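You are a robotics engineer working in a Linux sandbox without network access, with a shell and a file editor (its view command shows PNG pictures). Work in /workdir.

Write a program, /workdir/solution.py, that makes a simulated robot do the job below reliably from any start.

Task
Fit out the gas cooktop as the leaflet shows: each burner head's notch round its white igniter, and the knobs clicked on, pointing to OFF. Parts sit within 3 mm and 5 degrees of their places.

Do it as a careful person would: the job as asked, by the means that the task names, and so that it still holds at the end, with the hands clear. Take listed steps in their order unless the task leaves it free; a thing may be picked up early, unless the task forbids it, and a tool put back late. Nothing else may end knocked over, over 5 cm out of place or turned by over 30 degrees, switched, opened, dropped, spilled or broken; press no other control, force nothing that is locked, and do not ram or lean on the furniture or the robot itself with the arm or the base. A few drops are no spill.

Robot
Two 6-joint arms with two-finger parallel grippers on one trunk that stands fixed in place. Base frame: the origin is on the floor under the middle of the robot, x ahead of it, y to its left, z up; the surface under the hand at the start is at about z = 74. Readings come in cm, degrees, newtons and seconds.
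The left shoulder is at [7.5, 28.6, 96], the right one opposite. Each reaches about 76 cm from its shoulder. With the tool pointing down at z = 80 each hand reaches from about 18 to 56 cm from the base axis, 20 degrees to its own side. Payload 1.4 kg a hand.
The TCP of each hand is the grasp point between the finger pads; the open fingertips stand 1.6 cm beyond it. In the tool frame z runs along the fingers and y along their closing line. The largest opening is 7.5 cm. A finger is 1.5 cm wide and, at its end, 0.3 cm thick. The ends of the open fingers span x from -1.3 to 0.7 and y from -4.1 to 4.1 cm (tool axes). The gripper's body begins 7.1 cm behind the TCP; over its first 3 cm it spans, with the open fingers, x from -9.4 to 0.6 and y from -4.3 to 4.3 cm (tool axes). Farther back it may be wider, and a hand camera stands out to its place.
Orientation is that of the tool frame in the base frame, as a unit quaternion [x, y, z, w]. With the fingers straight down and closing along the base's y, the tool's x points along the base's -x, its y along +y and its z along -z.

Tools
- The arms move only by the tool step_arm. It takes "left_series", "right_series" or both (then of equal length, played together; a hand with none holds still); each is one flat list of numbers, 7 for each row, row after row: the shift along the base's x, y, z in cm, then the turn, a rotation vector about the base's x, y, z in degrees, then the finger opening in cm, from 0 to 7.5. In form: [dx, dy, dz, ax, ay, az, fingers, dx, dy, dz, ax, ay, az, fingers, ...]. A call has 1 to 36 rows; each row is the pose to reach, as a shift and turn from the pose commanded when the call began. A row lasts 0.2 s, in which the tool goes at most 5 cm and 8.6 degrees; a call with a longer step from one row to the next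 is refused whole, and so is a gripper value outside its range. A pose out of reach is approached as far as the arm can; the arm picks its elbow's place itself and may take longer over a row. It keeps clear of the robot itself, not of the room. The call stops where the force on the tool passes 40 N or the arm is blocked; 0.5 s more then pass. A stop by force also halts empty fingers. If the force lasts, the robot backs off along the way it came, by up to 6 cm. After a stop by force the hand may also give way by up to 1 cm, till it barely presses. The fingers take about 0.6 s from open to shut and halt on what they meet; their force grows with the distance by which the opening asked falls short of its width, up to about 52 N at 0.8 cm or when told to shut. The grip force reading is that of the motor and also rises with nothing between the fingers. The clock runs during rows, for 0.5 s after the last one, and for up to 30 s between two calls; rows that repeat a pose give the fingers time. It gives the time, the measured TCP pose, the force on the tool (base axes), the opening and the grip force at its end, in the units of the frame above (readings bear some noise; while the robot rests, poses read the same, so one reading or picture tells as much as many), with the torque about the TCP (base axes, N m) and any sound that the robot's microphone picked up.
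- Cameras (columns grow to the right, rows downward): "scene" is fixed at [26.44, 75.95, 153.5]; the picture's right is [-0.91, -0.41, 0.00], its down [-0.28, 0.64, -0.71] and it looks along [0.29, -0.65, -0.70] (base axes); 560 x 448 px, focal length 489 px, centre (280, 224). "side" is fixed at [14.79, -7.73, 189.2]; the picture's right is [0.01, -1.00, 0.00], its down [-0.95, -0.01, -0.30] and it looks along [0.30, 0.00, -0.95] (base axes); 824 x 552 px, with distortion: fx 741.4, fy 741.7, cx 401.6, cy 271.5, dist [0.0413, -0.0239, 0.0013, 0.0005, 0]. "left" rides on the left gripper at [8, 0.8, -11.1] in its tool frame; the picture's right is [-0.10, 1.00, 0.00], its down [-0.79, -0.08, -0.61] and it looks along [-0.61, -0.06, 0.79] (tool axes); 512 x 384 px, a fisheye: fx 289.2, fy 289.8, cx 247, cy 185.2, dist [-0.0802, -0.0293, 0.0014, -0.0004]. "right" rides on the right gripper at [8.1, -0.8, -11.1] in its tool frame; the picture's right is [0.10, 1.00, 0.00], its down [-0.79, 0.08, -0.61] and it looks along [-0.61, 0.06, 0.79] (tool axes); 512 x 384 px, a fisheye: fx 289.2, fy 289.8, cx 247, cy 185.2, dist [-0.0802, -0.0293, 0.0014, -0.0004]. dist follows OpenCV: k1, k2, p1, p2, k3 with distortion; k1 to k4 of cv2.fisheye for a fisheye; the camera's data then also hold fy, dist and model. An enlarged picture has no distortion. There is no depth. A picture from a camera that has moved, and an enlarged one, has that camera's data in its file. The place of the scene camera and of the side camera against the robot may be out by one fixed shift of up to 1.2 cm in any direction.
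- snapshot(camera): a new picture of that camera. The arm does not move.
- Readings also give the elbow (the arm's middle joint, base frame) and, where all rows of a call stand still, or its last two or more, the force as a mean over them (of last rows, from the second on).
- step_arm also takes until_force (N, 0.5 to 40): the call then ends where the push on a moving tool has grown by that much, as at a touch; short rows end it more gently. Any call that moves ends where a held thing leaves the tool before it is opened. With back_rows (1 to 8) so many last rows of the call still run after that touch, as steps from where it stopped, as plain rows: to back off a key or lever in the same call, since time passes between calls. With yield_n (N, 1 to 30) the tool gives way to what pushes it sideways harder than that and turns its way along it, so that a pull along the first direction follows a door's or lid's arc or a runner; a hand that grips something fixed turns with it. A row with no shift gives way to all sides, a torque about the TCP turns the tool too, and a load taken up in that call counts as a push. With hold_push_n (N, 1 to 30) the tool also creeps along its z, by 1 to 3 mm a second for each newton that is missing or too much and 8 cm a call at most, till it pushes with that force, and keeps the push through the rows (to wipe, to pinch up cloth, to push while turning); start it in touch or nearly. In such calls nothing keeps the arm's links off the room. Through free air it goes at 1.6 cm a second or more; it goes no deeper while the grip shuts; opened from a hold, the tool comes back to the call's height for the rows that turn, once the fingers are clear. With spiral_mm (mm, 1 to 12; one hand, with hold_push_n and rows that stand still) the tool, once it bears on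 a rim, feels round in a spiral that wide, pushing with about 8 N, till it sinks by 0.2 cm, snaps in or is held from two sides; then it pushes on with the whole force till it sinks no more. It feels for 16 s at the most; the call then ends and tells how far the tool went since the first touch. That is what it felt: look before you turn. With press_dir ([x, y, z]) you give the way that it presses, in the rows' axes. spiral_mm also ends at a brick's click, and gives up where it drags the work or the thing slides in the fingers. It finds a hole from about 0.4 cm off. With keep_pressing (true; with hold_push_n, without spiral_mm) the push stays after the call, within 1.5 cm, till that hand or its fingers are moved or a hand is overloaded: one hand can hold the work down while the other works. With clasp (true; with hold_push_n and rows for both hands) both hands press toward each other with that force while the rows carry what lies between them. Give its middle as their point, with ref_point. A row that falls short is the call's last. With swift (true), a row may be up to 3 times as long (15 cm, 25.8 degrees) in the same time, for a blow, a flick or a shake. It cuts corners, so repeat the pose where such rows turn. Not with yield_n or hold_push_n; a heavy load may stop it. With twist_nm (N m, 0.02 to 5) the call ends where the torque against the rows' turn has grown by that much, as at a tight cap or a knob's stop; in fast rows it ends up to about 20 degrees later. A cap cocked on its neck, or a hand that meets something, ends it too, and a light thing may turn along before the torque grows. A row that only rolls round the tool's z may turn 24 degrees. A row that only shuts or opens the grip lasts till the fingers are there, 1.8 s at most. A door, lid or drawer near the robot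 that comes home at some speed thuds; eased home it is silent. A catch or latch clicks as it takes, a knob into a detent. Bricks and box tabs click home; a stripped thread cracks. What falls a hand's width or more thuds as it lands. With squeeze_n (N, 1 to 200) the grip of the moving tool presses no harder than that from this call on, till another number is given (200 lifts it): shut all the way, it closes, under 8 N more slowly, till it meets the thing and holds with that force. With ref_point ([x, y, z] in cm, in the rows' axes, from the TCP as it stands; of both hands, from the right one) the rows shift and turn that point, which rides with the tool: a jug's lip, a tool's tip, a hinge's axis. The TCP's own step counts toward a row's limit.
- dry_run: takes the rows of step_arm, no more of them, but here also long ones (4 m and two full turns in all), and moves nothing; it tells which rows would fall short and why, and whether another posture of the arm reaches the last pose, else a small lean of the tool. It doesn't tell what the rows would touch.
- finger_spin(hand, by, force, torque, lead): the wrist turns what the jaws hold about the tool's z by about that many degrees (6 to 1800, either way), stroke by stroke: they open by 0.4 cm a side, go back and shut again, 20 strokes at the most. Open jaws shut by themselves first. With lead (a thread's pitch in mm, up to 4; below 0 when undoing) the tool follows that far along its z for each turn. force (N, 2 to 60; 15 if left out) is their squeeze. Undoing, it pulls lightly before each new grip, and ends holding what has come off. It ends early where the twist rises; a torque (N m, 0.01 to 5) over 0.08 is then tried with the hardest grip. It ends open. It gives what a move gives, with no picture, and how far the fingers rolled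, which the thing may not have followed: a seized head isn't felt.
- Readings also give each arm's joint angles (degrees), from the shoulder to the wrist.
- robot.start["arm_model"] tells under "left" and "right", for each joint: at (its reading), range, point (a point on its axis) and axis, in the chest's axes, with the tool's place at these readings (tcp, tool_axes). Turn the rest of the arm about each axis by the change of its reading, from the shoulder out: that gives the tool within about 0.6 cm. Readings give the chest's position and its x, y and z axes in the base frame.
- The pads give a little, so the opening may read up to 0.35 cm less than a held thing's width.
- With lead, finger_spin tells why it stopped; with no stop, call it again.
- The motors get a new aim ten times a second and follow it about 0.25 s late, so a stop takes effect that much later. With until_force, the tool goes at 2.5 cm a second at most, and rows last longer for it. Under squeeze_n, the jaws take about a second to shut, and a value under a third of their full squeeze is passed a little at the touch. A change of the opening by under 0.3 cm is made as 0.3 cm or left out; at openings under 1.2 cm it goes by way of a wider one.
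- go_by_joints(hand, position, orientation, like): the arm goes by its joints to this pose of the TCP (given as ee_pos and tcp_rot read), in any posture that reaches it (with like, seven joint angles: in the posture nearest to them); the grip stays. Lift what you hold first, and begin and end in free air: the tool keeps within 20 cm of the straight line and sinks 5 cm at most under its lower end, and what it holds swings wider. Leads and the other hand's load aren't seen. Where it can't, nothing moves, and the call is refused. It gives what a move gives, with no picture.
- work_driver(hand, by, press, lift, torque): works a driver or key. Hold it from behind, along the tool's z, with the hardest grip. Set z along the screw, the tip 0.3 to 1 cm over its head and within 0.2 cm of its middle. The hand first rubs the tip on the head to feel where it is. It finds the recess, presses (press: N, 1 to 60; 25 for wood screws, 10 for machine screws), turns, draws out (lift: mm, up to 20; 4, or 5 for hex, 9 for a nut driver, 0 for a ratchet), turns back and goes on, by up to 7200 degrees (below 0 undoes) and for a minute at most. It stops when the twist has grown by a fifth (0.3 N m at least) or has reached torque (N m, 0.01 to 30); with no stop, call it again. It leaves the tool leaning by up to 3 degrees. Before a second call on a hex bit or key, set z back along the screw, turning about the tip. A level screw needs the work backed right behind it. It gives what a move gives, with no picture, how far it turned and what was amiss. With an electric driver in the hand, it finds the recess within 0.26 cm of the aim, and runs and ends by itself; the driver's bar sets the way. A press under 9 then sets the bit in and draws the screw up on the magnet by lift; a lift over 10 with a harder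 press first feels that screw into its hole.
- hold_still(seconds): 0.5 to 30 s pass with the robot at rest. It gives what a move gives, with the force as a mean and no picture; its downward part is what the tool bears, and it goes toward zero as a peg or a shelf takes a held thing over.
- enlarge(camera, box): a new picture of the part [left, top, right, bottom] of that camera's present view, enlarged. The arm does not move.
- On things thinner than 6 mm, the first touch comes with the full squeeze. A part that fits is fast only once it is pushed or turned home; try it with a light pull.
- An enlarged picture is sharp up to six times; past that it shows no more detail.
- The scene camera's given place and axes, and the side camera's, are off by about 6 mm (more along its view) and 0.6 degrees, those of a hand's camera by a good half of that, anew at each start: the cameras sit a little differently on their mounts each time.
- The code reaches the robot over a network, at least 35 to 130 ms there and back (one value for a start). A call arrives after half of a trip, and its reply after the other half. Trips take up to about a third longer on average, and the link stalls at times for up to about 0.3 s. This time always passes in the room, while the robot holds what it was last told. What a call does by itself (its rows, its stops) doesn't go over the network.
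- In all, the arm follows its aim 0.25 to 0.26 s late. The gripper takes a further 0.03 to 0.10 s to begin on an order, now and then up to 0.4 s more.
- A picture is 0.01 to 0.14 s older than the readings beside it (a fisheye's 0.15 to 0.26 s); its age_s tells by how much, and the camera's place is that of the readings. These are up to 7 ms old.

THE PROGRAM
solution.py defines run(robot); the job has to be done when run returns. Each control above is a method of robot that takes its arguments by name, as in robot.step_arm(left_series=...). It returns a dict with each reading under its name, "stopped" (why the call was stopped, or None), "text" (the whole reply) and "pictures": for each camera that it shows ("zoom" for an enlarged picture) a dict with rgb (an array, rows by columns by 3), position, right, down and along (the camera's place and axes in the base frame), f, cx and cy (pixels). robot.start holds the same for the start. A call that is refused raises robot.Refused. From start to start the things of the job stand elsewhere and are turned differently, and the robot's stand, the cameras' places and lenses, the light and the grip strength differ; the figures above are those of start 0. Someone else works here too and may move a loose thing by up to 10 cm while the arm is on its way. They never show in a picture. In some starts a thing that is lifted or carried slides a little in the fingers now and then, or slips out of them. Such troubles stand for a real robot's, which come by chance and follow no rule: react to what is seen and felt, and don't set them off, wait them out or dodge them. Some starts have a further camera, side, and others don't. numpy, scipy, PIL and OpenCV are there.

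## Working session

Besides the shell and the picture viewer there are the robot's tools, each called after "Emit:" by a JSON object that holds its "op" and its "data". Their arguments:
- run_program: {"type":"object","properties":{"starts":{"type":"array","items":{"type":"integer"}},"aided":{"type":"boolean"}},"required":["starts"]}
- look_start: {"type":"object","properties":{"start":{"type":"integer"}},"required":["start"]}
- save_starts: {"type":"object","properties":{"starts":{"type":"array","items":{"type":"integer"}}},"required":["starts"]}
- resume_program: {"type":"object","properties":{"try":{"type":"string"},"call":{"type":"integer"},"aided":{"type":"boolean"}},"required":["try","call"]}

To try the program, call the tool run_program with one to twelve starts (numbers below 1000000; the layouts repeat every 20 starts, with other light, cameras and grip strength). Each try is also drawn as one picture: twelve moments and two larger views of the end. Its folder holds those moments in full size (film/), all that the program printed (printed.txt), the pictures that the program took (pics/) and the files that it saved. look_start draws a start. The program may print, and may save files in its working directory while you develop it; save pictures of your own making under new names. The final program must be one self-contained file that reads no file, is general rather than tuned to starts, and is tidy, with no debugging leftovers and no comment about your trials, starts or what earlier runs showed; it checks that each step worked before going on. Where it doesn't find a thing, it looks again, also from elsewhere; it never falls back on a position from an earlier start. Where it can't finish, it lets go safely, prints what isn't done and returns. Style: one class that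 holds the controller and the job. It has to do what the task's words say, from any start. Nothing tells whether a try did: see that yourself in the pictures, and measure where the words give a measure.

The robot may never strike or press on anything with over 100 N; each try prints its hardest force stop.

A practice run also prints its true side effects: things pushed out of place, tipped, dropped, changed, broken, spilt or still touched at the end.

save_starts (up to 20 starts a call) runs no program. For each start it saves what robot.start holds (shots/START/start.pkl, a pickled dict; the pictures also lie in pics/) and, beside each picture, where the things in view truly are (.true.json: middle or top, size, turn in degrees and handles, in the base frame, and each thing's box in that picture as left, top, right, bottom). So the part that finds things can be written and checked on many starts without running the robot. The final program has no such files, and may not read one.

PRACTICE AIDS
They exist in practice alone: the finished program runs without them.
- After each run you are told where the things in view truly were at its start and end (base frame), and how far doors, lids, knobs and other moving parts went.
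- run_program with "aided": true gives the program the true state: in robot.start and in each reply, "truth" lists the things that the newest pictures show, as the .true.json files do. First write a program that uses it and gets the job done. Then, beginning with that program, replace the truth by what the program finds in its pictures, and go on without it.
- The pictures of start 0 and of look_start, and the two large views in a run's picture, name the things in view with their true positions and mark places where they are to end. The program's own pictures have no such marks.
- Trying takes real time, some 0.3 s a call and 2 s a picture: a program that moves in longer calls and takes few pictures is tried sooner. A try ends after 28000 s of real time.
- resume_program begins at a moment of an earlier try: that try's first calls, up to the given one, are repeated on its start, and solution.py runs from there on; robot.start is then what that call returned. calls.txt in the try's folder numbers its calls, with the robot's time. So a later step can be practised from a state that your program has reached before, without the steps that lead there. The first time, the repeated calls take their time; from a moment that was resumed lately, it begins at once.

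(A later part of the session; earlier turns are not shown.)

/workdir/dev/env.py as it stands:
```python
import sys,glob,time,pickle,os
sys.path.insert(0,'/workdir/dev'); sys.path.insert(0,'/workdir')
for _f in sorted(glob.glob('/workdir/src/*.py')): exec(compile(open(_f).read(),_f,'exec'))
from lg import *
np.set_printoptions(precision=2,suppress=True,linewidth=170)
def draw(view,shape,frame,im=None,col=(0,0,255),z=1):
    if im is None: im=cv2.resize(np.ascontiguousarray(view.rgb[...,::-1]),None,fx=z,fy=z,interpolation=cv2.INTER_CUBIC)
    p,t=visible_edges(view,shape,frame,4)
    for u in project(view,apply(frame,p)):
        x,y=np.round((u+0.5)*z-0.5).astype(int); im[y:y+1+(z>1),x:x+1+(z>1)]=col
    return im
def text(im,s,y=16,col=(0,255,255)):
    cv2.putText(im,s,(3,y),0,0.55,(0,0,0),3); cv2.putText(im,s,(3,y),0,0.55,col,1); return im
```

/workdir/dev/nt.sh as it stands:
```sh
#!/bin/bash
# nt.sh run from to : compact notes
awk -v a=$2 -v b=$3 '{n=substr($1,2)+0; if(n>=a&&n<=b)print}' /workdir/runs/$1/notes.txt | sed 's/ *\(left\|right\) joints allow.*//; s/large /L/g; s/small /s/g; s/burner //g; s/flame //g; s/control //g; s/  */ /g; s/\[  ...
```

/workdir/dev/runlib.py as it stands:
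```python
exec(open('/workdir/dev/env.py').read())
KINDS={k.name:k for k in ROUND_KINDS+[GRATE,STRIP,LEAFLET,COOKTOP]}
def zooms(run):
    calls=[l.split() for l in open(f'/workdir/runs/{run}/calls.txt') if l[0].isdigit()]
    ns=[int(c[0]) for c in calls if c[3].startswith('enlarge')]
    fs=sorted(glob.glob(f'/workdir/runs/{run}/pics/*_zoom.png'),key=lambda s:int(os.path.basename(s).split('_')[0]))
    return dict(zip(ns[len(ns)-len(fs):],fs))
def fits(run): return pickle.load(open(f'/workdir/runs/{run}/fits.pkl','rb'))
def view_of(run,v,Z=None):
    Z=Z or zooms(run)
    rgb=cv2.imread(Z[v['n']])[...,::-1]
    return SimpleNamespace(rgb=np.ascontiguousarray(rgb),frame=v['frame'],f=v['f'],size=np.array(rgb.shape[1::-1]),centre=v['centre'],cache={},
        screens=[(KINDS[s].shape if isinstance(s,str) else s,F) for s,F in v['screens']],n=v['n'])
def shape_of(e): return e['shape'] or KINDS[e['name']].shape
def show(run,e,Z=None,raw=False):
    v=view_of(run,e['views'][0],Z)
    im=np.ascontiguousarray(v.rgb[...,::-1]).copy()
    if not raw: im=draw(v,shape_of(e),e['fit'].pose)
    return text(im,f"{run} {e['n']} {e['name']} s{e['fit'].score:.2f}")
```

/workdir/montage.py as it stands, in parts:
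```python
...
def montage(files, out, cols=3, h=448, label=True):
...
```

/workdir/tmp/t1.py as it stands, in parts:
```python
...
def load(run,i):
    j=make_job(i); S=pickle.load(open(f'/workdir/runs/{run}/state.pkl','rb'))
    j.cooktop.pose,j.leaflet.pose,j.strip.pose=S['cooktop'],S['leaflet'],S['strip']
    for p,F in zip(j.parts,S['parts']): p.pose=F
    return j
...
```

Emit:
{"op": "run_program", "data": {"starts": [403,414,416,505,409,511], "aided": true}}

```text
start 403: the program ran to its end; ended at 825 s after 561 calls; force stops 0; side effects: none; picture: runs/021_start403/film.png
truly, at the start (base frame, cm): large burner head middle [36.6, 14.0, 75.2], turned 34.0 degrees; large flame ring middle [37.7, -27.0, 74.7], turned 99.0 degrees; large burner cap middle [60.4, -14.5, 74.7], turned -36.0 degrees; burner grate middle [65.0, 56.7, 76.9], turned 61.0 degrees; small burner head middle [27.4, 47.8, 75.2], turned 35.0 degrees; small flame ring middle [37.0, -4.6, 74.7], turned -30.0 degrees; small burner cap middle [48.8, -16.8, 74.7], turned 121.0 degrees; burner grate middle [59.9, -31.6, 76.9], turned 86.0 degrees; control knob middle [41.7, 49.6, 75.2], turned 71.0 degrees; control knob middle [28.6, 21.1, 75.2], turned 54.0 degrees
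truly, at the end (base frame, cm): large burner head middle [57.5, 23.1, 78.9], turned -90.0 degrees; large flame ring middle [57.5, 23.0, 80.3], turned 132.0 degrees; large burner cap middle [56.0, -9.4, 74.7], turned -8.0 degrees; burner grate middle [65.0, 56.7, 76.9], turned 61.0 degrees; small burner head middle [57.5, 2.9, 78.9], turned -93.0 degrees; small flame ring middle [57.4, 2.9, 80.3], turned -50.0 degrees; small burner cap middle [57.4, 3.0, 81.1], turned -135.0 degrees; burner grate middle [57.7, 3.0, 80.5], turned 90.0 degrees; control knob middle [45.2, 17.5, 78.9], turned -90.0 degrees; control knob middle [45.2, 8.5, 78.9], turned -90.0 degrees
Trouble: forced drop
Trouble: the left hand does not rise
Trouble: the left arm does not get there
Trouble: the left arm does not get there
Trouble: the left arm does not get there
Trouble: the left arm does not get there
Trouble: the small burner head is not where it was
Trouble: forced drop
Trouble: the small burner head is not where it was
Trouble: forced drop
Trouble: no large burner cap is within reach for the large burner
Trouble: no large burner cap is within reach for the large burner
Trouble: no large burner cap is within reach for the large burner
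Trouble: no large burner cap is within reach for the large burner
Trouble: no large burner cap is within reach for the large burner
Trouble: no large burner cap is within reach for the large burner
Trouble: no large burner cap is within reach for the large burner
Trouble: no large burner cap is within reach for the large burner
Trouble: no large burner cap is within reach for the large burner
Trouble: forced drop
Trouble: forced drop
Trouble: forced drop
Trouble: forced drop
Trouble: no large burner cap is within reach for the large burner
Trouble: no large burner cap is within reach for the large burner
Trouble: no large burner cap is within reach for the large burner
Trouble: no large burner cap is within reach for the large burner
Trouble: no large burner cap is within reach for the large burner
Trouble: no large burner cap is within reach for the large burner
Trouble: no large burner cap is within reach for the large burner
Trouble: no large burner cap is within reach for the large burner
Trouble: no large burner cap is within reach for the large burner
Trouble: no large burner cap is within reach for the large burner
Not done: the large burner has no large burner cap.
Not done: the large burner has no burner grate.

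start 414: the program ran to its end; ended at 1521 s after 832 calls; force stops 0; side effects: none; picture: runs/021_start414/film.png
truly, at the start (base frame, cm): large burner head middle [45.8, 32.5, 75.3], turned -31.0 degrees; large flame ring middle [45.3, -41.6, 74.7], turned -109.0 degrees; large burner cap middle [50.1, -32.3, 74.7], turned 55.0 degrees; burner grate middle [66.7, 32.0, 76.9], turned 46.0 degrees; small burner head middle [36.5, 10.1, 75.2], turned -131.0 degrees; small flame ring middle [54.6, -45.3, 74.7], turned 86.0 degrees; small burner cap middle [42.8, -51.2, 74.7], turned 35.0 degrees; burner grate middle [76.9, -43.1, 76.9], turned -48.0 degrees; control knob middle [55.5, 16.1, 75.2], turned 108.0 degrees; control knob middle [35.1, 19.0, 75.2], turned 124.0 degrees
truly, at the end (base frame, cm): large burner head middle [35.1, 30.4, 76.8], turned -11.0 degrees; large flame ring middle [45.3, -41.6, 74.7], turned -109.0 degrees; large burner cap middle [50.1, -32.3, 74.7], turned 55.0 degrees; burner grate middle [66.7, 32.0, 76.9], turned 46.0 degrees; small burner head middle [28.7, 11.2, 75.2], turned -121.0 degrees; small flame ring middle [54.6, -45.3, 74.7], turned 86.0 degrees; small burner cap middle [42.8, -51.2, 74.7], turned 35.0 degrees; burner grate middle [76.9, -43.1, 76.9], turned -48.0 degrees; control knob middle [45.2, -11.5, 78.9], turned -90.0 degrees; control knob middle [36.1, 18.3, 75.2], turned 129.0 degrees
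was
Trouble: the control knob is not where it was
Trouble: the control knob is not where it was
Trouble: the control knob is not where it was
Trouble: the control knob is not where it was
Trouble: the control knob is not where it was
Trouble: the control knob is not where it was
Trouble: the control knob is not where it was
Trouble: the control knob is not where it was
Trouble: forced drop
Trouble: the large burner head is not where it was
Trouble: the large burner head is not where it was
Trouble: the large burner head is not where it was
Trouble: the large burner head is turned otherwise than it seemed
Trouble: the large burner head is not where it was
Trouble: the large burner head is not where it was
Trouble: the large burner head is not where it was
Trouble: the large burner head is not where it was
Trouble: the large burner head is turned otherwise than it seemed
Trouble: no small burner head is within reach for the small burner
Trouble: no small burner head is within reach for the small burner
Trouble: no small burner head is within reach for the small burner
Trouble: no small burner head is within reach for the small burner
Trouble: no small burner head is within reach for the small burner
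Trouble: no small burner head is within reach for the small burner
Trouble: no small burner head is within reach for the small burner
Trouble: no small burner head is within reach for the small burner
Trouble: no small burner head is within reach for the small burner
Trouble: no small burner head is within reach for the small burner
Trouble: the control knob is not where it was
Trouble: the control knob is not where it was
Trouble: the control knob is not where it was
Trouble: the control knob is not where it was
Trouble: the control knob is not where it was
Trouble: the control knob is not where it was
Trouble: the control knob is not where it was
Trouble: the control knob is not where it was
Trouble: the control knob is not where it was
Trouble: no control knob is within reach for the large burner's stem
Not done: the large burner has no large burner head.
Not done: the small burner has no small burner head.
Not done: the large burner has no large flame ring.
Not done: the small burner has no small flame ring.
Not done: the large burner has no large burner cap.
Not done: the small burner has no small burner cap.
Not done: the large burner has no burner grate.
Not done: the small burner has no burner grate.
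Not done: the large burner's stem has no control knob.

start 416: the program ran to its end; ended at 939 s after 582 calls; force stops 0; side effects: none; picture: runs/021_start416/film.png
truly, at the start (base frame, cm): large burner head middle [32.6, 7.4, 75.2], turned -32.0 degrees; large flame ring middle [53.4, -43.5, 74.7], turned 66.0 degrees; large burner cap middle [34.6, -29.7, 74.7], turned 56.0 degrees; burner grate middle [71.7, 31.1, 76.9], turned 150.0 degrees; small burner head middle [53.4, 21.7, 75.2], turned -33.0 degrees; small flame ring middle [44.7, -39.1, 74.7], turned 158.0 degrees; small burner cap middle [61.4, -53.8, 74.7], turned 174.0 degrees; burner grate middle [73.3, -41.4, 76.9], turned -178.0 degrees; control knob middle [34.9, 18.1, 75.2], turned 14.0 degrees; control knob middle [45.3, 39.3, 75.2], turned -85.0 degrees
truly, at the end (base frame, cm): large burner head middle [57.6, 2.9, 78.9], turned -90.0 degrees; large flame ring middle [57.5, 3.0, 80.3], turned 156.0 degrees; large burner cap middle [57.6, 3.0, 81.1], turned 154.0 degrees; burner grate middle [57.6, 3.0, 80.5], turned 180.0 degrees; small burner head middle [57.6, -17.0, 78.9], turned -90.0 degrees; small flame ring middle [57.6, -17.0, 80.3], turned -113.0 degrees; small burner cap middle [57.6, -17.0, 81.1], turned 90.0 degrees; burner grate middle [57.5, -17.0, 80.5], turned 179.0 degrees; control knob middle [45.2, -11.5, 78.9], turned -90.0 degrees; control knob middle [45.2, -2.5, 78.9], turned -90.0 degrees
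Trouble: forced drop
Trouble: the right arm does not get there
Trouble: the right arm does not get there
Trouble: forced drop
Trouble: forced drop
Trouble: forced drop
Trouble: forced drop

start 505: the program ran to its end; ended at 1062 s after 649 calls; force stops 0; side effects: none; picture: runs/021_start505/film.png
truly, at the start (base frame, cm): large burner head middle [53.4, 35.0, 75.3], turned 54.0 degrees; large flame ring middle [52.2, -41.3, 74.7], turned -83.0 degrees; large burner cap middle [43.9, -36.2, 74.7], turned -99.0 degrees; burner grate middle [75.9, 40.7, 76.9], turned 129.0 degrees; small burner head middle [34.0, 19.8, 75.2], turned -18.0 degrees; small flame ring middle [68.4, -22.9, 74.7], turned -172.0 degrees; small burner cap middle [42.4, -11.0, 74.7], turned 30.0 degrees; burner grate middle [76.7, -36.4, 76.9], turned 15.0 degrees; control knob middle [69.4, 26.1, 75.2], turned -93.0 degrees; control knob middle [40.6, 23.5, 75.2], turned -11.0 degrees
truly, at the end (base frame, cm): large burner head middle [62.6, 13.0, 78.9], turned -89.0 degrees; large flame ring middle [62.6, 13.0, 80.3], turned -131.0 degrees; large burner cap middle [62.7, 13.0, 81.1], turned 61.0 degrees; burner grate middle [62.6, 13.0, 80.5], turned 90.0 degrees; small burner head middle [62.5, -7.0, 78.9], turned -90.0 degrees; small flame ring middle [62.5, -7.0, 80.3], turned -163.0 degrees; small burner cap middle [62.6, -7.0, 81.1], turned -23.0 degrees; burner grate middle [62.5, -7.0, 80.5], turned 0.0 degrees; control knob middle [50.2, -1.5, 78.9], turned -90.0 degrees; control knob middle [50.2, 7.5, 78.9], turned -90.0 degrees
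Trouble: forced drop
Trouble: the right arm does not get there
Trouble: the right arm does not get there
Trouble: the right arm does not get there
Trouble: the large flame ring is not seen in the fingers
Trouble: the large flame ring has shifted too far in the fingers
Trouble: the large burner cap is not where it was
Trouble: forced drop
Trouble: the right arm does not get there
Trouble: forced drop

start 409: the program ran to its end; ended at 1166 s after 1009 calls; force stops 0; side effects: none; picture: runs/021_start409/film.png
truly, at the start (base frame, cm): large burner head middle [34.7, 0.4, 75.2], turned -126.0 degrees; large flame ring middle [27.9, -11.6, 74.7], turned -60.0 degrees; large burner cap middle [53.1, -38.2, 74.7], turned -111.0 degrees; burner grate middle [70.0, 32.3, 76.9], turned -38.0 degrees; small burner head middle [35.1, 24.2, 75.2], turned -15.0 degrees; small flame ring middle [46.3, -55.4, 74.7], turned -143.0 degrees; small burner cap middle [39.6, -44.1, 74.7], turned -162.0 degrees; burner grate middle [75.0, -49.7, 76.9], turned -155.0 degrees; control knob middle [68.2, -9.7, 75.2], turned -169.0 degrees; control knob middle [32.9, 9.1, 75.2], turned -93.0 degrees
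truly, at the end (base frame, cm): large burner head middle [32.7, 4.0, 75.2], turned -80.0 degrees; large flame ring middle [27.9, -11.6, 74.7], turned -60.0 degrees; large burner cap middle [53.1, -38.2, 74.7], turned -111.0 degrees; burner grate middle [70.0, 32.3, 76.9], turned -38.0 degrees; small burner head middle [31.5, 29.1, 75.2], turned -1.0 degrees; small flame ring middle [46.3, -55.4, 74.7], turned -143.0 degrees; small burner cap middle [39.6, -44.1, 74.7], turned -162.0 degrees; burner grate middle [75.0, -49.7, 76.9], turned -155.0 degrees; control knob middle [68.2, -9.7, 75.2], turned -169.0 degrees; control knob middle [45.2, -11.5, 78.9], turned -90.0 degrees
ol knob is not where it was
Trouble: the control knob is not where it was
Trouble: the control knob is not where it was
Trouble: the control knob is not where it was
Trouble: no large burner head is within reach for the large burner
Trouble: no large burner head is within reach for the large burner
Trouble: no large burner head is within reach for the large burner
Trouble: no large burner head is within reach for the large burner
Trouble: no large burner head is within reach for the large burner
Trouble: no large burner head is within reach for the large burner
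Trouble: no large burner head is within reach for the large burner
Trouble: no large burner head is within reach for the large burner
Trouble: no large burner head is within reach for the large burner
Trouble: no large burner head is within reach for the large burner
Trouble: no small burner head is within reach for the small burner
Trouble: no small burner head is within reach for the small burner
Trouble: no small burner head is within reach for the small burner
Trouble: no small burner head is within reach for the small burner
Trouble: no small burner head is within reach for the small burner
Trouble: no small burner head is within reach for the small burner
Trouble: no small burner head is within reach for the small burner
Trouble: no small burner head is within reach for the small burner
Trouble: no small burner head is within reach for the small burner
Trouble: no small burner head is within reach for the small burner
Trouble: the control knob is not where it was
Trouble: the control knob is not where it was
Trouble: the control knob is not where it was
Trouble: the control knob is not where it was
Trouble: the control knob is not where it was
Trouble: the control knob is not where it was
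Trouble: the control knob is not where it was
Trouble: no control knob is within reach for the large burner's stem
Trouble: no control knob is within reach for the large burner's stem
Trouble: no control knob is within reach for the large burner's stem
Not done: the large burner has no large burner head.
Not done: the small burner has no small burner head.
Not done: the large burner has no large flame ring.
Not done: the small burner has no small flame ring.
Not done: the large burner has no large burner cap.
Not done: the small burner has no small burner cap.
Not done: the large burner has no burner grate.
Not done: the small burner has no burner grate.
Not done: the large burner's stem has no control knob.

start 511: the program ran to its end; ended at 773 s after 492 calls; force stops 0; side effects: none; picture: runs/021_start511/film.png
truly, at the start (base frame, cm): large burner head middle [36.0, 10.0, 75.2], turned -132.0 degrees; large flame ring middle [31.5, -24.9, 74.7], turned -172.0 degrees; large burner cap middle [45.4, -47.9, 74.7], turned -161.0 degrees; burner grate middle [74.4, 33.7, 76.9], turned -51.0 degrees; small burner head middle [50.5, 24.4, 75.2], turned 149.0 degrees; small flame ring middle [31.5, -13.1, 74.7], turned 18.0 degrees; small burner cap middle [52.5, -26.3, 74.7], turned 177.0 degrees; burner grate middle [75.4, -36.5, 76.9], turned -140.0 degrees; control knob middle [35.7, 23.4, 75.2], turned -140.0 degrees; control knob middle [53.5, 40.5, 75.2], turned 40.0 degrees
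truly, at the end (base frame, cm): large burner head middle [57.6, 8.0, 78.9], turned -90.0 degrees; large flame ring middle [57.6, 8.1, 80.3], turned -123.0 degrees; large burner cap middle [57.5, 8.0, 81.1], turned -158.0 degrees; burner grate middle [57.6, 8.1, 80.5], turned -90.0 degrees; small burner head middle [57.5, -12.0, 78.9], turned -90.0 degrees; small flame ring middle [57.5, -12.0, 80.3], turned -61.0 degrees; small burner cap middle [57.6, -12.0, 81.1], turned -167.0 degrees; burner grate middle [57.5, -12.0, 80.5], turned 180.0 degrees; control knob middle [45.2, -6.5, 78.9], turned -90.0 degrees; control knob middle [45.2, 2.5, 78.9], turned -91.0 degrees
Trouble: forced drop
Trouble: forced drop
Trouble: the right arm was stopped: stopped in row 5 (right hand): the held thing left the tool; the commanded pose is now the measured one
Trouble: the control knob is not where it was
```

```bash
cd /workdir && cat > dev/ev.sh <<'E'
#!/bin/bash
# ev.sh run from to [width]: main events
/workdir/dev/nt.sh $1 $2 $3 400 | grep 'DROP\|FOUND\|inspect\|TROUBLE\|next_move\| => ' | sed "s/np.float64//g; s/\.\([0-9]\)[0-9]\([, ]\)/.\1\2/g; s/TROUBLE in //; s/the //g; s/next_move move/mv/; s/final=//; s/'//g" | cut -c1-${4:-150}
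E
chmod +x dev/ev.sh; dev/ev.sh 021_start414 40 330 | head -50; echo; dev/ev.sh 021_start409 40 330 | head -40
```

```text
[50] FOUND scene Lring (45.4,-41.8,74.0 y0.0 l0.0) truth[-0.1 0.2 0.05] y-19 l0
[51] FOUND scene sring (54.6,-45.5,74.0 y0.0 l0.0) truth[-0.0 0.2 0.05] y176 l0
[52] FOUND scene Lcap (50.1,-32.5,74.0 y0.0 l0.0) truth[-0.0 0.2 0. ] y145 l0
[53] FOUND scene scap (42.9,-51.4,74.0 y0.0 l0.0) truth[-0.1 0.2 -0. ] y125 l0
[54] FOUND scene grate (77.0,-43.3,74.0 y41.8 l0.0) truth[-0.1 0.2 0.06] y42 l0
[55] FOUND scene grate (66.8,31.6,74.0 y46.3 l0.0) truth[-0.1 0.3 0.06] y136 l0
[100] FOUND left knob (55.5,15.9,74.0 y-162.4 l0.0) truth[-0.0 0.1 -0.02] y-162 l0
[124] FOUND right Lhead (46.0,32.4,74.0 y58.7 l0.0) truth[-0.2 0.0 0.05] y59 l3
[125] FOUND right shead (36.6,9.8,74.0 y-41.1 l0.0) truth[-0.1 0.2 -0.05] y-41 l0
[126] FOUND right knob (35.2,18.7,74.0 y-146.1 l0.0) truth[-0.1 0.2 -0.02] y-146 l0
[127] mv 1.3 left T(45.5,32.0,76.3 h38.7 t40.0) -> T(56.9,2.9,79.9 h-20.0 t40.0) True
[141] DROP Lhead tumble 115 T(46.9,25.6,84.9 h99.1 t66.3)
[145] !! insert forced drop 
[152] !! travel left arm does not get there 
[156] !! travel left arm does not get there 
[160] !! travel left arm does not get there 
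[164] !! travel left arm does not get there 
[168] !! travel left arm does not get there 
[175] FOUND scene Lhead (36.4,31.0,75.6 y-7.1 l55.1) truth[7.9 -0.5 -0.06] y70 l180
[183] mv 2.9 left T(37.7,31.2,77.6 h4.1 t10.4) -> T(56.7,2.5,79.9 h10.0 t45.0) True
[185] inspect -> T(39.2,28.0,77.3 h178.5 t54.5) truth[7.1 2.6 -0.33] y70 l180
[187] !! approach Lhead is not where it was 
[193] FOUND scene Lhead (36.9,25.1,75.7 y2.9 l55.4) truth[7.4 5.3 -0.12] y70 l180
[199] mv 3.9 left T(38.3,25.3,77.6 h4.4 t10.7) -> T(56.7,2.6,79.9 h-0.0 t45.0) True
[201] inspect -> T(39.2,27.1,77.4 h-175.7 t54.7) truth[7.1 3.5 -0.39] y70 l180
[203] !! approach Lhead is not where it was 
[208] FOUND scene Lhead T(39.5,24.9,77.3 h132.5 t55.0) truth[6.8 5.8 -0.38] y70 l180
[217] mv 21.0 left T(37.4,24.6,77.1 h10.0 t55.0) -> T(35.8,30.5,76.6 h100.0 t40.0) False
[219] inspect -> T(39.5,24.9,77.3 h132.5 t55.0) truth[6.8 5.8 -0.38] y70 l180
[221] !! approach Lhead is not where it was 
[226] FOUND scene Lhead T(39.4,26.1,77.3 h178.5 t54.6) truth[6.9 4.5 -0.33] y70 l180
[233] mv 28.9 left T(37.3,25.9,77.1 h10.0 t55.0) -> T(35.8,30.5,76.6 h100.0 t40.0) False
[236] inspect -> (37.4,21.4,75.6 y-43.7 l55.6) truth[6.9 9.0 -0.09] y70 l180
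[238] !! approach Lhead is not where it was 
[244] FOUND scene Lhead T(39.1,29.3,77.3 h178.4 t54.6) truth[7.3 1.3 -0.33] y70 l180
[252] mv 0.7 right T(36.2,9.8,76.4 h-1.1 t30.0) -> T(57.2,-17.5,80.0 h40.0 t30.0) True
[267] DROP shead route (46.8,1.4,82.2 y-25.9 l0.1)
[271] !! insert forced drop 
[282] FOUND scene shead (24.7,-12.2,75.0 y165.4 l49.9) truth[3.1 23.0 -0.61] y-31 l180
[282] mv 10.4 right T(26.1,-11.6,76.8 h24.2 t20.0) -> T(35.6,-11.7,76.4 h-30.0 t30.0) False
[284] inspect -> (24.7,-12.2,75.0 y165.4 l49.9) truth[3.1 23.0 -0.61] y-31 l180
[286] !! approach shead is not where it was 
[297] FOUND scene shead (27.0,-17.1,75.0 y23.1 l50.4) truth[0.7 27.9 -0.63] y-31 l180
[303] mv 2.5 right T(28.4,-16.5,76.9 h22.6 t15.5) -> T(56.9,-17.3,80.0 h-0.0 t35.0) True
[305] inspect -> (27.0,-17.1,75.0 y23.1 l50.4) truth[0.7 27.9 -0.63] y-31 l180
[307] !! approach shead is not where it was 
[313] FOUND scene Lhead T(46.1,31.8,76.5 h70.8 t0.6) truth[-0.7 -1.2 1.03] y70 l180
[315] FOUND scene shead T(42.7,-25.7,80.4 h173.2 t60.1) truth[-12.9 36.9 -4.61] y-31 l180
[315] mv 15.8 right T(40.5,-25.7,80.3 h-0.0 t55.0) -> T(36.0,-24.6,76.5 h-90.0 t40.0) False
[318] !! approach shead is not where it was 

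[56] FOUND scene sring (46.3,-54.8,74.0 y0.0 l0.0) truth[-0. -0.5 0.05] y-53 l0
[57] FOUND scene Lcap (53.0,-37.6,74.0 y0.0 l0.0) truth[0.0 -0.5 0. ] y-21 l0
[58] FOUND scene scap (39.6,-43.5,74.0 y0.0 l0.0) truth[-0.0 -0.5 -0. ] y-72 l0
[59] FOUND scene grate (75.1,-49.1,74.0 y25.2 l0.0) truth[-0.1 -0.5 0.06] y-65 l0
[60] FOUND scene grate (69.8,32.8,74.0 y51.9 l0.0) truth[0.1 -0.5 0.05] y52 l0
[91] FOUND left Lhead (34.5,0.9,74.0 y-0.0 l0.0) truth[0.1 -0.5 -0.05] y-36 l0
[99] FOUND left Lring (27.8,-11.1,74.0 y0.0 l0.0) truth[0.1 -0.4 0.05] y30 l0
[130] FOUND right shead (34.9,24.6,74.0 y75.2 l0.0) truth[0.2 -0.4 -0.05] y75 l0
[131] FOUND right knob (32.7,9.5,74.0 y-2.1 l0.0) truth[0.1 -0.4 -0.02] y-3 l0
[296] FOUND scene knob T(25.6,48.4,76.5 h-171.2 t60.9) truth[8.2 -39.1 -0.76] y-3 l0
[297] mv 1.0 left T(34.1,1.2,76.3 h-40.0 t35.0) -> T(56.9,3.8,80.0 h-39.9 t35.0) True
[302] !! approach Lhead is turned otherwise than it seemed 
[322] mv 3.4 left T(34.6,1.6,76.3 h-95.7 t40.0) -> T(57.0,4.0,79.9 h-59.9 t40.0) True
```

```bash
cd /workdir && dev/nt.sh 021_start414 169 175 260 | grep examine_f; grep -n "FOUND scene knob" -B200 runs/021_start409/notes.txt | grep examine_fallen | tail -3 | cut -c1-250; python3 - <<'E'
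exec(open('/workdir/dev/runlib.py').read())
ims=[]
for run,ns in(('021_start414',(172,280)),('021_start409',(294,))):
    F=fits(run); Z=zooms(run)
    ims.append(cv2.imread(sorted(glob.glob(f'/workdir/runs/{run}/film/*'))[3]))
    for n in ns:
        es=[e for e in F if e['n']==n]
        ims.append(show(run,max(es,key=lambda e:e['fit'].score),Z))
montage(ims,'tmp/a.png',3,400)
E
```

```text
[173] examine_fallen scene Lhead T(58.85,34.80,77.40 h-48.0 t60.0) 6 -> [] []
[174] examine_fallen scene Lhead (58.42,24.30,74.76 y48.0 l35.0) 3 -> [] []
[175] examine_fallen scene Lhead (36.42,23.66,75.98 y0.0 l62.0) 6 -> [('(36.41,31.09,75.65 y-7.1 l55.1)', 0.59), ('T(39.24,28.08,77.35 h178.5 t54.5)', 0.57)] truth[7.97 -0.59 -0.06] y70 l180Traceback (most recent call last):
  File "<stdin>", line 8, in <module>
ValueError: max() iterable argument is empty
```

View /workdir/tmp/a.png

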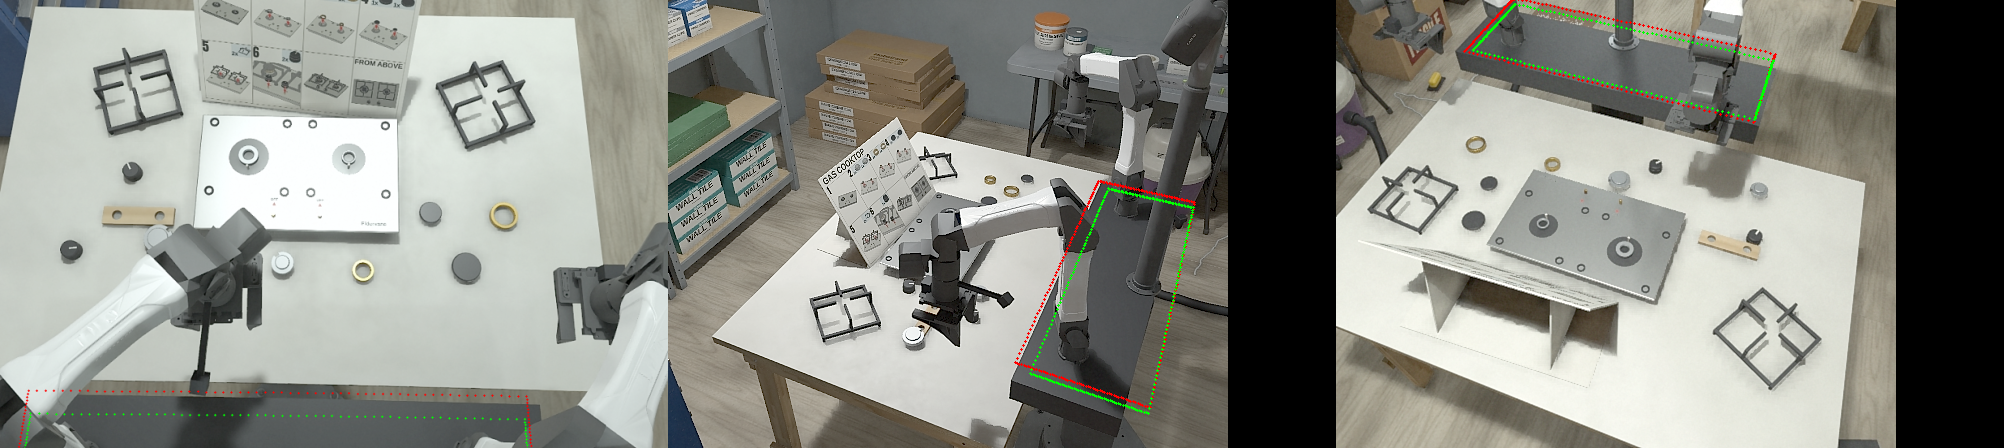

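```bash
cd /workdir && cat > dev/vb.py <<'E'
# vb.py out cols h RUN:n,n,fK  best fit at call n (fK: film frame K)
exec(open('/workdir/dev/runlib.py').read())
ims=[]
for a in sys.argv[4:]:
    run,ns=a.split(':'); F=fits(run); Z=zooms(run)
    for n in ns.split(','):
        if n[0]=='f': ims.append(cv2.imread(sorted(glob.glob(f'/workdir/runs/{run}/film/*'))[int(n[1:])])); continue
        n=int(n); es=[e for e in F if e['n']==n]
        ims.append(show(run,max(es,key=lambda e:e['fit'].score),Z) if es else text(cv2.imread(Z[n]),f'{run} {n}'))
montage(ims,sys.argv[1],int(sys.argv[2]),int(sys.argv[3]))
E
rm tmp/a.png; python3 dev/vb.py tmp/a.png 3 360 021_start414:f1,175,282 021_start409:f1,296; dev/nt.sh 021_start409 131 297 110 | grep "examine\|survey\|search\|register" | awk '{k=$2 $3 $4; if(k!=p)print; p=k}' | head -40
```

```text
[131] examine right knob (32.85,9.46,74.00 y0.0 l0.0) -> ('(32.74,9.52,74.00 y-2.1 l0.0)', np.float64(0.78), '
[140] register left
[141] survey left [18] [1]
[152] examine left knob (61.64,31.65,74.00 y0.0 l0.0) -> None
[160] register right
[161] survey right [18] [1]
[173] examine right knob (66.71,-46.13,74.00 y0.0 l0.0) -> None
[181] register left
[182] survey left [18] [1]
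[199] examine left knob (66.46,29.31,74.00 y0.0 l0.0) -> None
[208] register right
[209] survey right [18] [1]
[225] examine right knob (17.36,-8.67,74.00 y0.0 l0.0) -> None
[233] register left
[234] survey left [18] [1]
[245] examine left knob (27.64,-8.67,74.00 y0.0 l0.0) -> None
[253] register right
[254] survey right [18] [1]
[268] examine right knob (66.47,-45.89,74.00 y0.0 l0.0) -> None
[277] search [1]
[277] survey scene [18] [1]
[296] examine_fallen scene knob T(25.34,50.33,76.57 h-168.0 t60.0) 2 -> [('T(25.68,48.41,76.55 h-171.2 t60.9)'
[297] examine scene Lhead (34.57,0.92,74.00 y-0.0 l0.0) -> None
```

View /workdir/tmp/a.png

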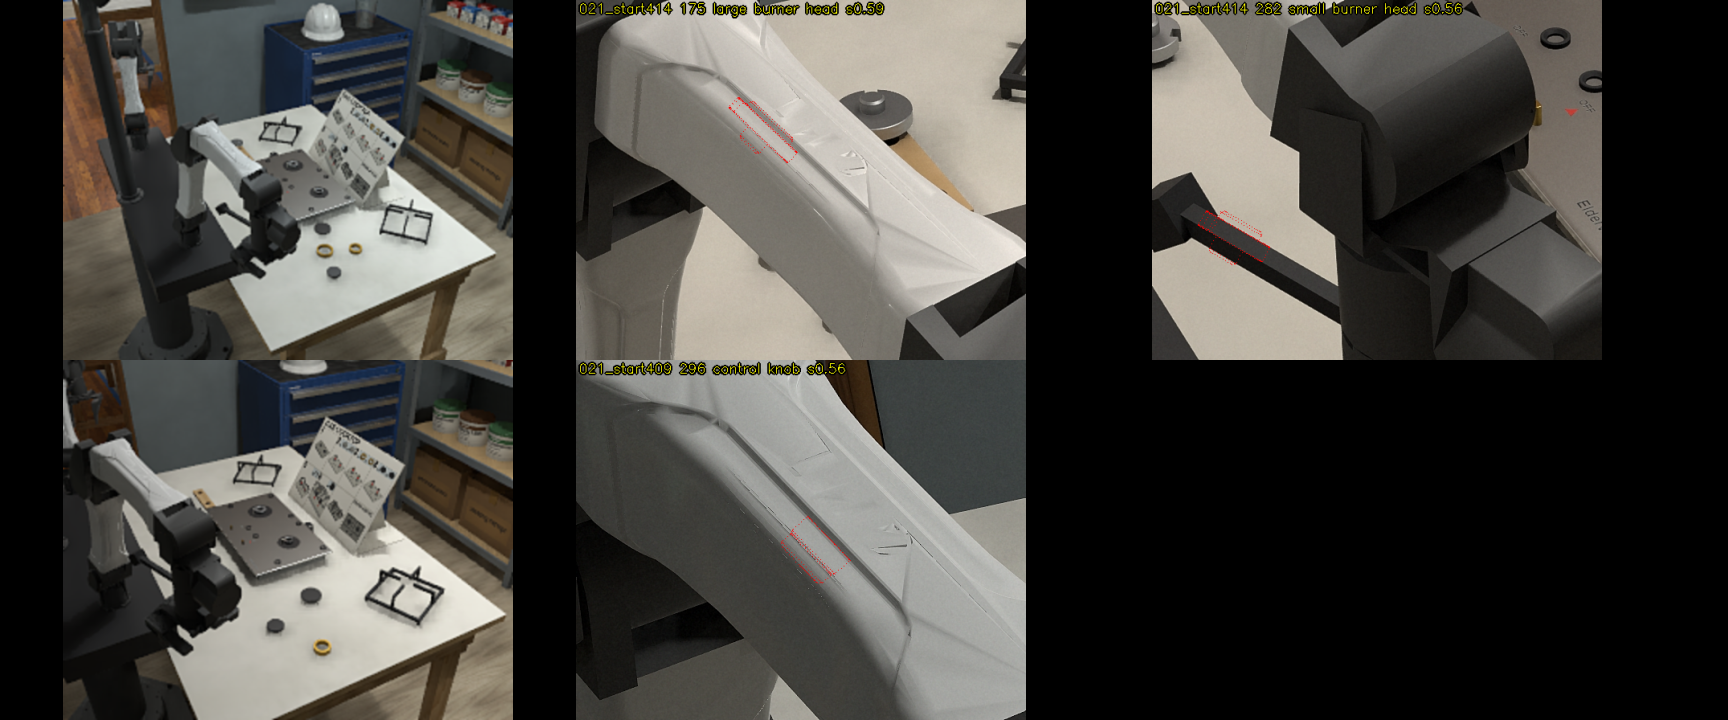

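```bash
cd /workdir && python3 - <<'E'
exec(open('/workdir/dev/runlib.py').read())
P=[]
for d in sorted(glob.glob('shots/*/start.pkl')):
    st=pickle.load(open(d,'rb')); p=st['pictures']['scene']['position']; P.append((int(d.split('/')[1]),*np.round(p).astype(int),'side' in st['pictures']))
print(sorted([tuple(map(int,p[1:4])) for p in P],key=lambda p:np.arctan2(p[1],55-p[0])),sum(p[4] for p in P),len(P))
print([(j['range']) for j in st['arm_model']['left']['joints']] if 'joints' in st['arm_model']['left'] else st['arm_model']['left'])
print([j['range'] for j in st['arm_model']['right']['joints']][:1])
E
grep -n "FOUND.*knob\|examine.*knob.*(6[6-9]" runs/020_start209/notes.txt | head -3 | cut -c1-200; dev/nt.sh 021_start409 0 60 130 | grep "examine scene knob\|register\|survey"; awk '$1>=141 && $1<=161' runs/021_start409/calls.txt | cut -c1-110 | head -24
```

```text
[(127, -4, 166), (99, -6, 173), (115, -18, 175), (114, -25, 167), (111, -27, 155), (111, -42, 163), (116, -46, 160), (97, -62, 156), (105, -76, 141), (95, -77, 149), (95, -101, 166), (83, -77, 155), (81, -77, 162), (18, -110, 177), (21, -89, 144), (24, -78, 154), (25, -67, 179), (19, -73, 165), (-19, -137, 194), (11, -79, 156), (4, -90, 145), (-16, -115, 218), (-20, -100, 229), (-12, -71, 194), (-7, 69, 204), (-59, 158, 214), (15, 76, 151), (-1, 114, 173), (-5, 128, 194), (26, 76, 154), (12, 120, 171), (26, 83, 157), (73, 51, 178), (97, 57, 143), (112, 54, 151), (113, 46, 167), (113, 41, 170), (119, 42, 163), (124, 14, 152), (111, 6, 171)] 40 40
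{'at': [44.17, 17.27, 0.0, 84.95, 77.35, 90.27, 43.96], 'range': [[-148.0, 173.0], [-88.0, 118.0], [0.0, 0.0], [2.0, 175.0], [-88.0, 88.0], [2.0, 178.0], [-118.0, 118.0]], 'point': [[6.0, 30.0, -4.09], [7.43, 28.6, 0.0], [7.43, 28.6, 0.0], [13.06, 23.14, 25.21], [31.14, 5.57, 25.89], [34.02, 2.79, 18.52], [31.21, 5.53, 14.96]], 'axis': [[0.0, 0.0, -1.0], [0.6968, 0.7173, 0.0], [0.0, 0.0, 0.0], [0.6968, 0.7173, 0.0], [0.6968, 0.7173, 0.0], [0.7173, -0.6967, 0.0075], [-0.0086, 0.0019, 1.0]], 'slides': [False, False, False, False, False, False, False], 'tcp': [26.93, 5.52, 1.82], 'tool_axes': [[-1.0, 0.0036, -0.0086], [0.0036, 1.0, -0.0018], [0.0086, -0.0019, -1.0]]}
125:[44]   examine scene control knob (67.52,-8.44,74.00 y0.0 l0.0) -> ('(67.54,-8.32,74.00 y-78.6 l0.0)', np.float64(0.77), 'truth[ 0.66 -1.38 -0.02] y-79 l0')
[6] register scene
[10] register left
[13] register right
[15] survey scene [18] [11]
141 115.9 s enlarge
142 116.6 s enlarge
143 116.7 s enlarge
144 116.8 s enlarge
145 116.9 s enlarge
146 117.0 s enlarge
147 117.1 s enlarge
148 117.2 s enlarge
149 117.3 s enlarge
150 117.4 s enlarge
151 117.5 s enlarge
152 118.2 s enlarge
153 118.6 s enlarge
154 118.9 s enlarge
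155 119.0 s enlarge
156 119.3 s enlarge
157 119.6 s enlarge
158 120.0 s enlarge
159 123.5 s step_arm
160 127.0 s step_arm
161 127.0 s enlargeTraceback (most recent call last):
  File "<stdin>", line 7, in <module>
KeyError: 'joints'
```

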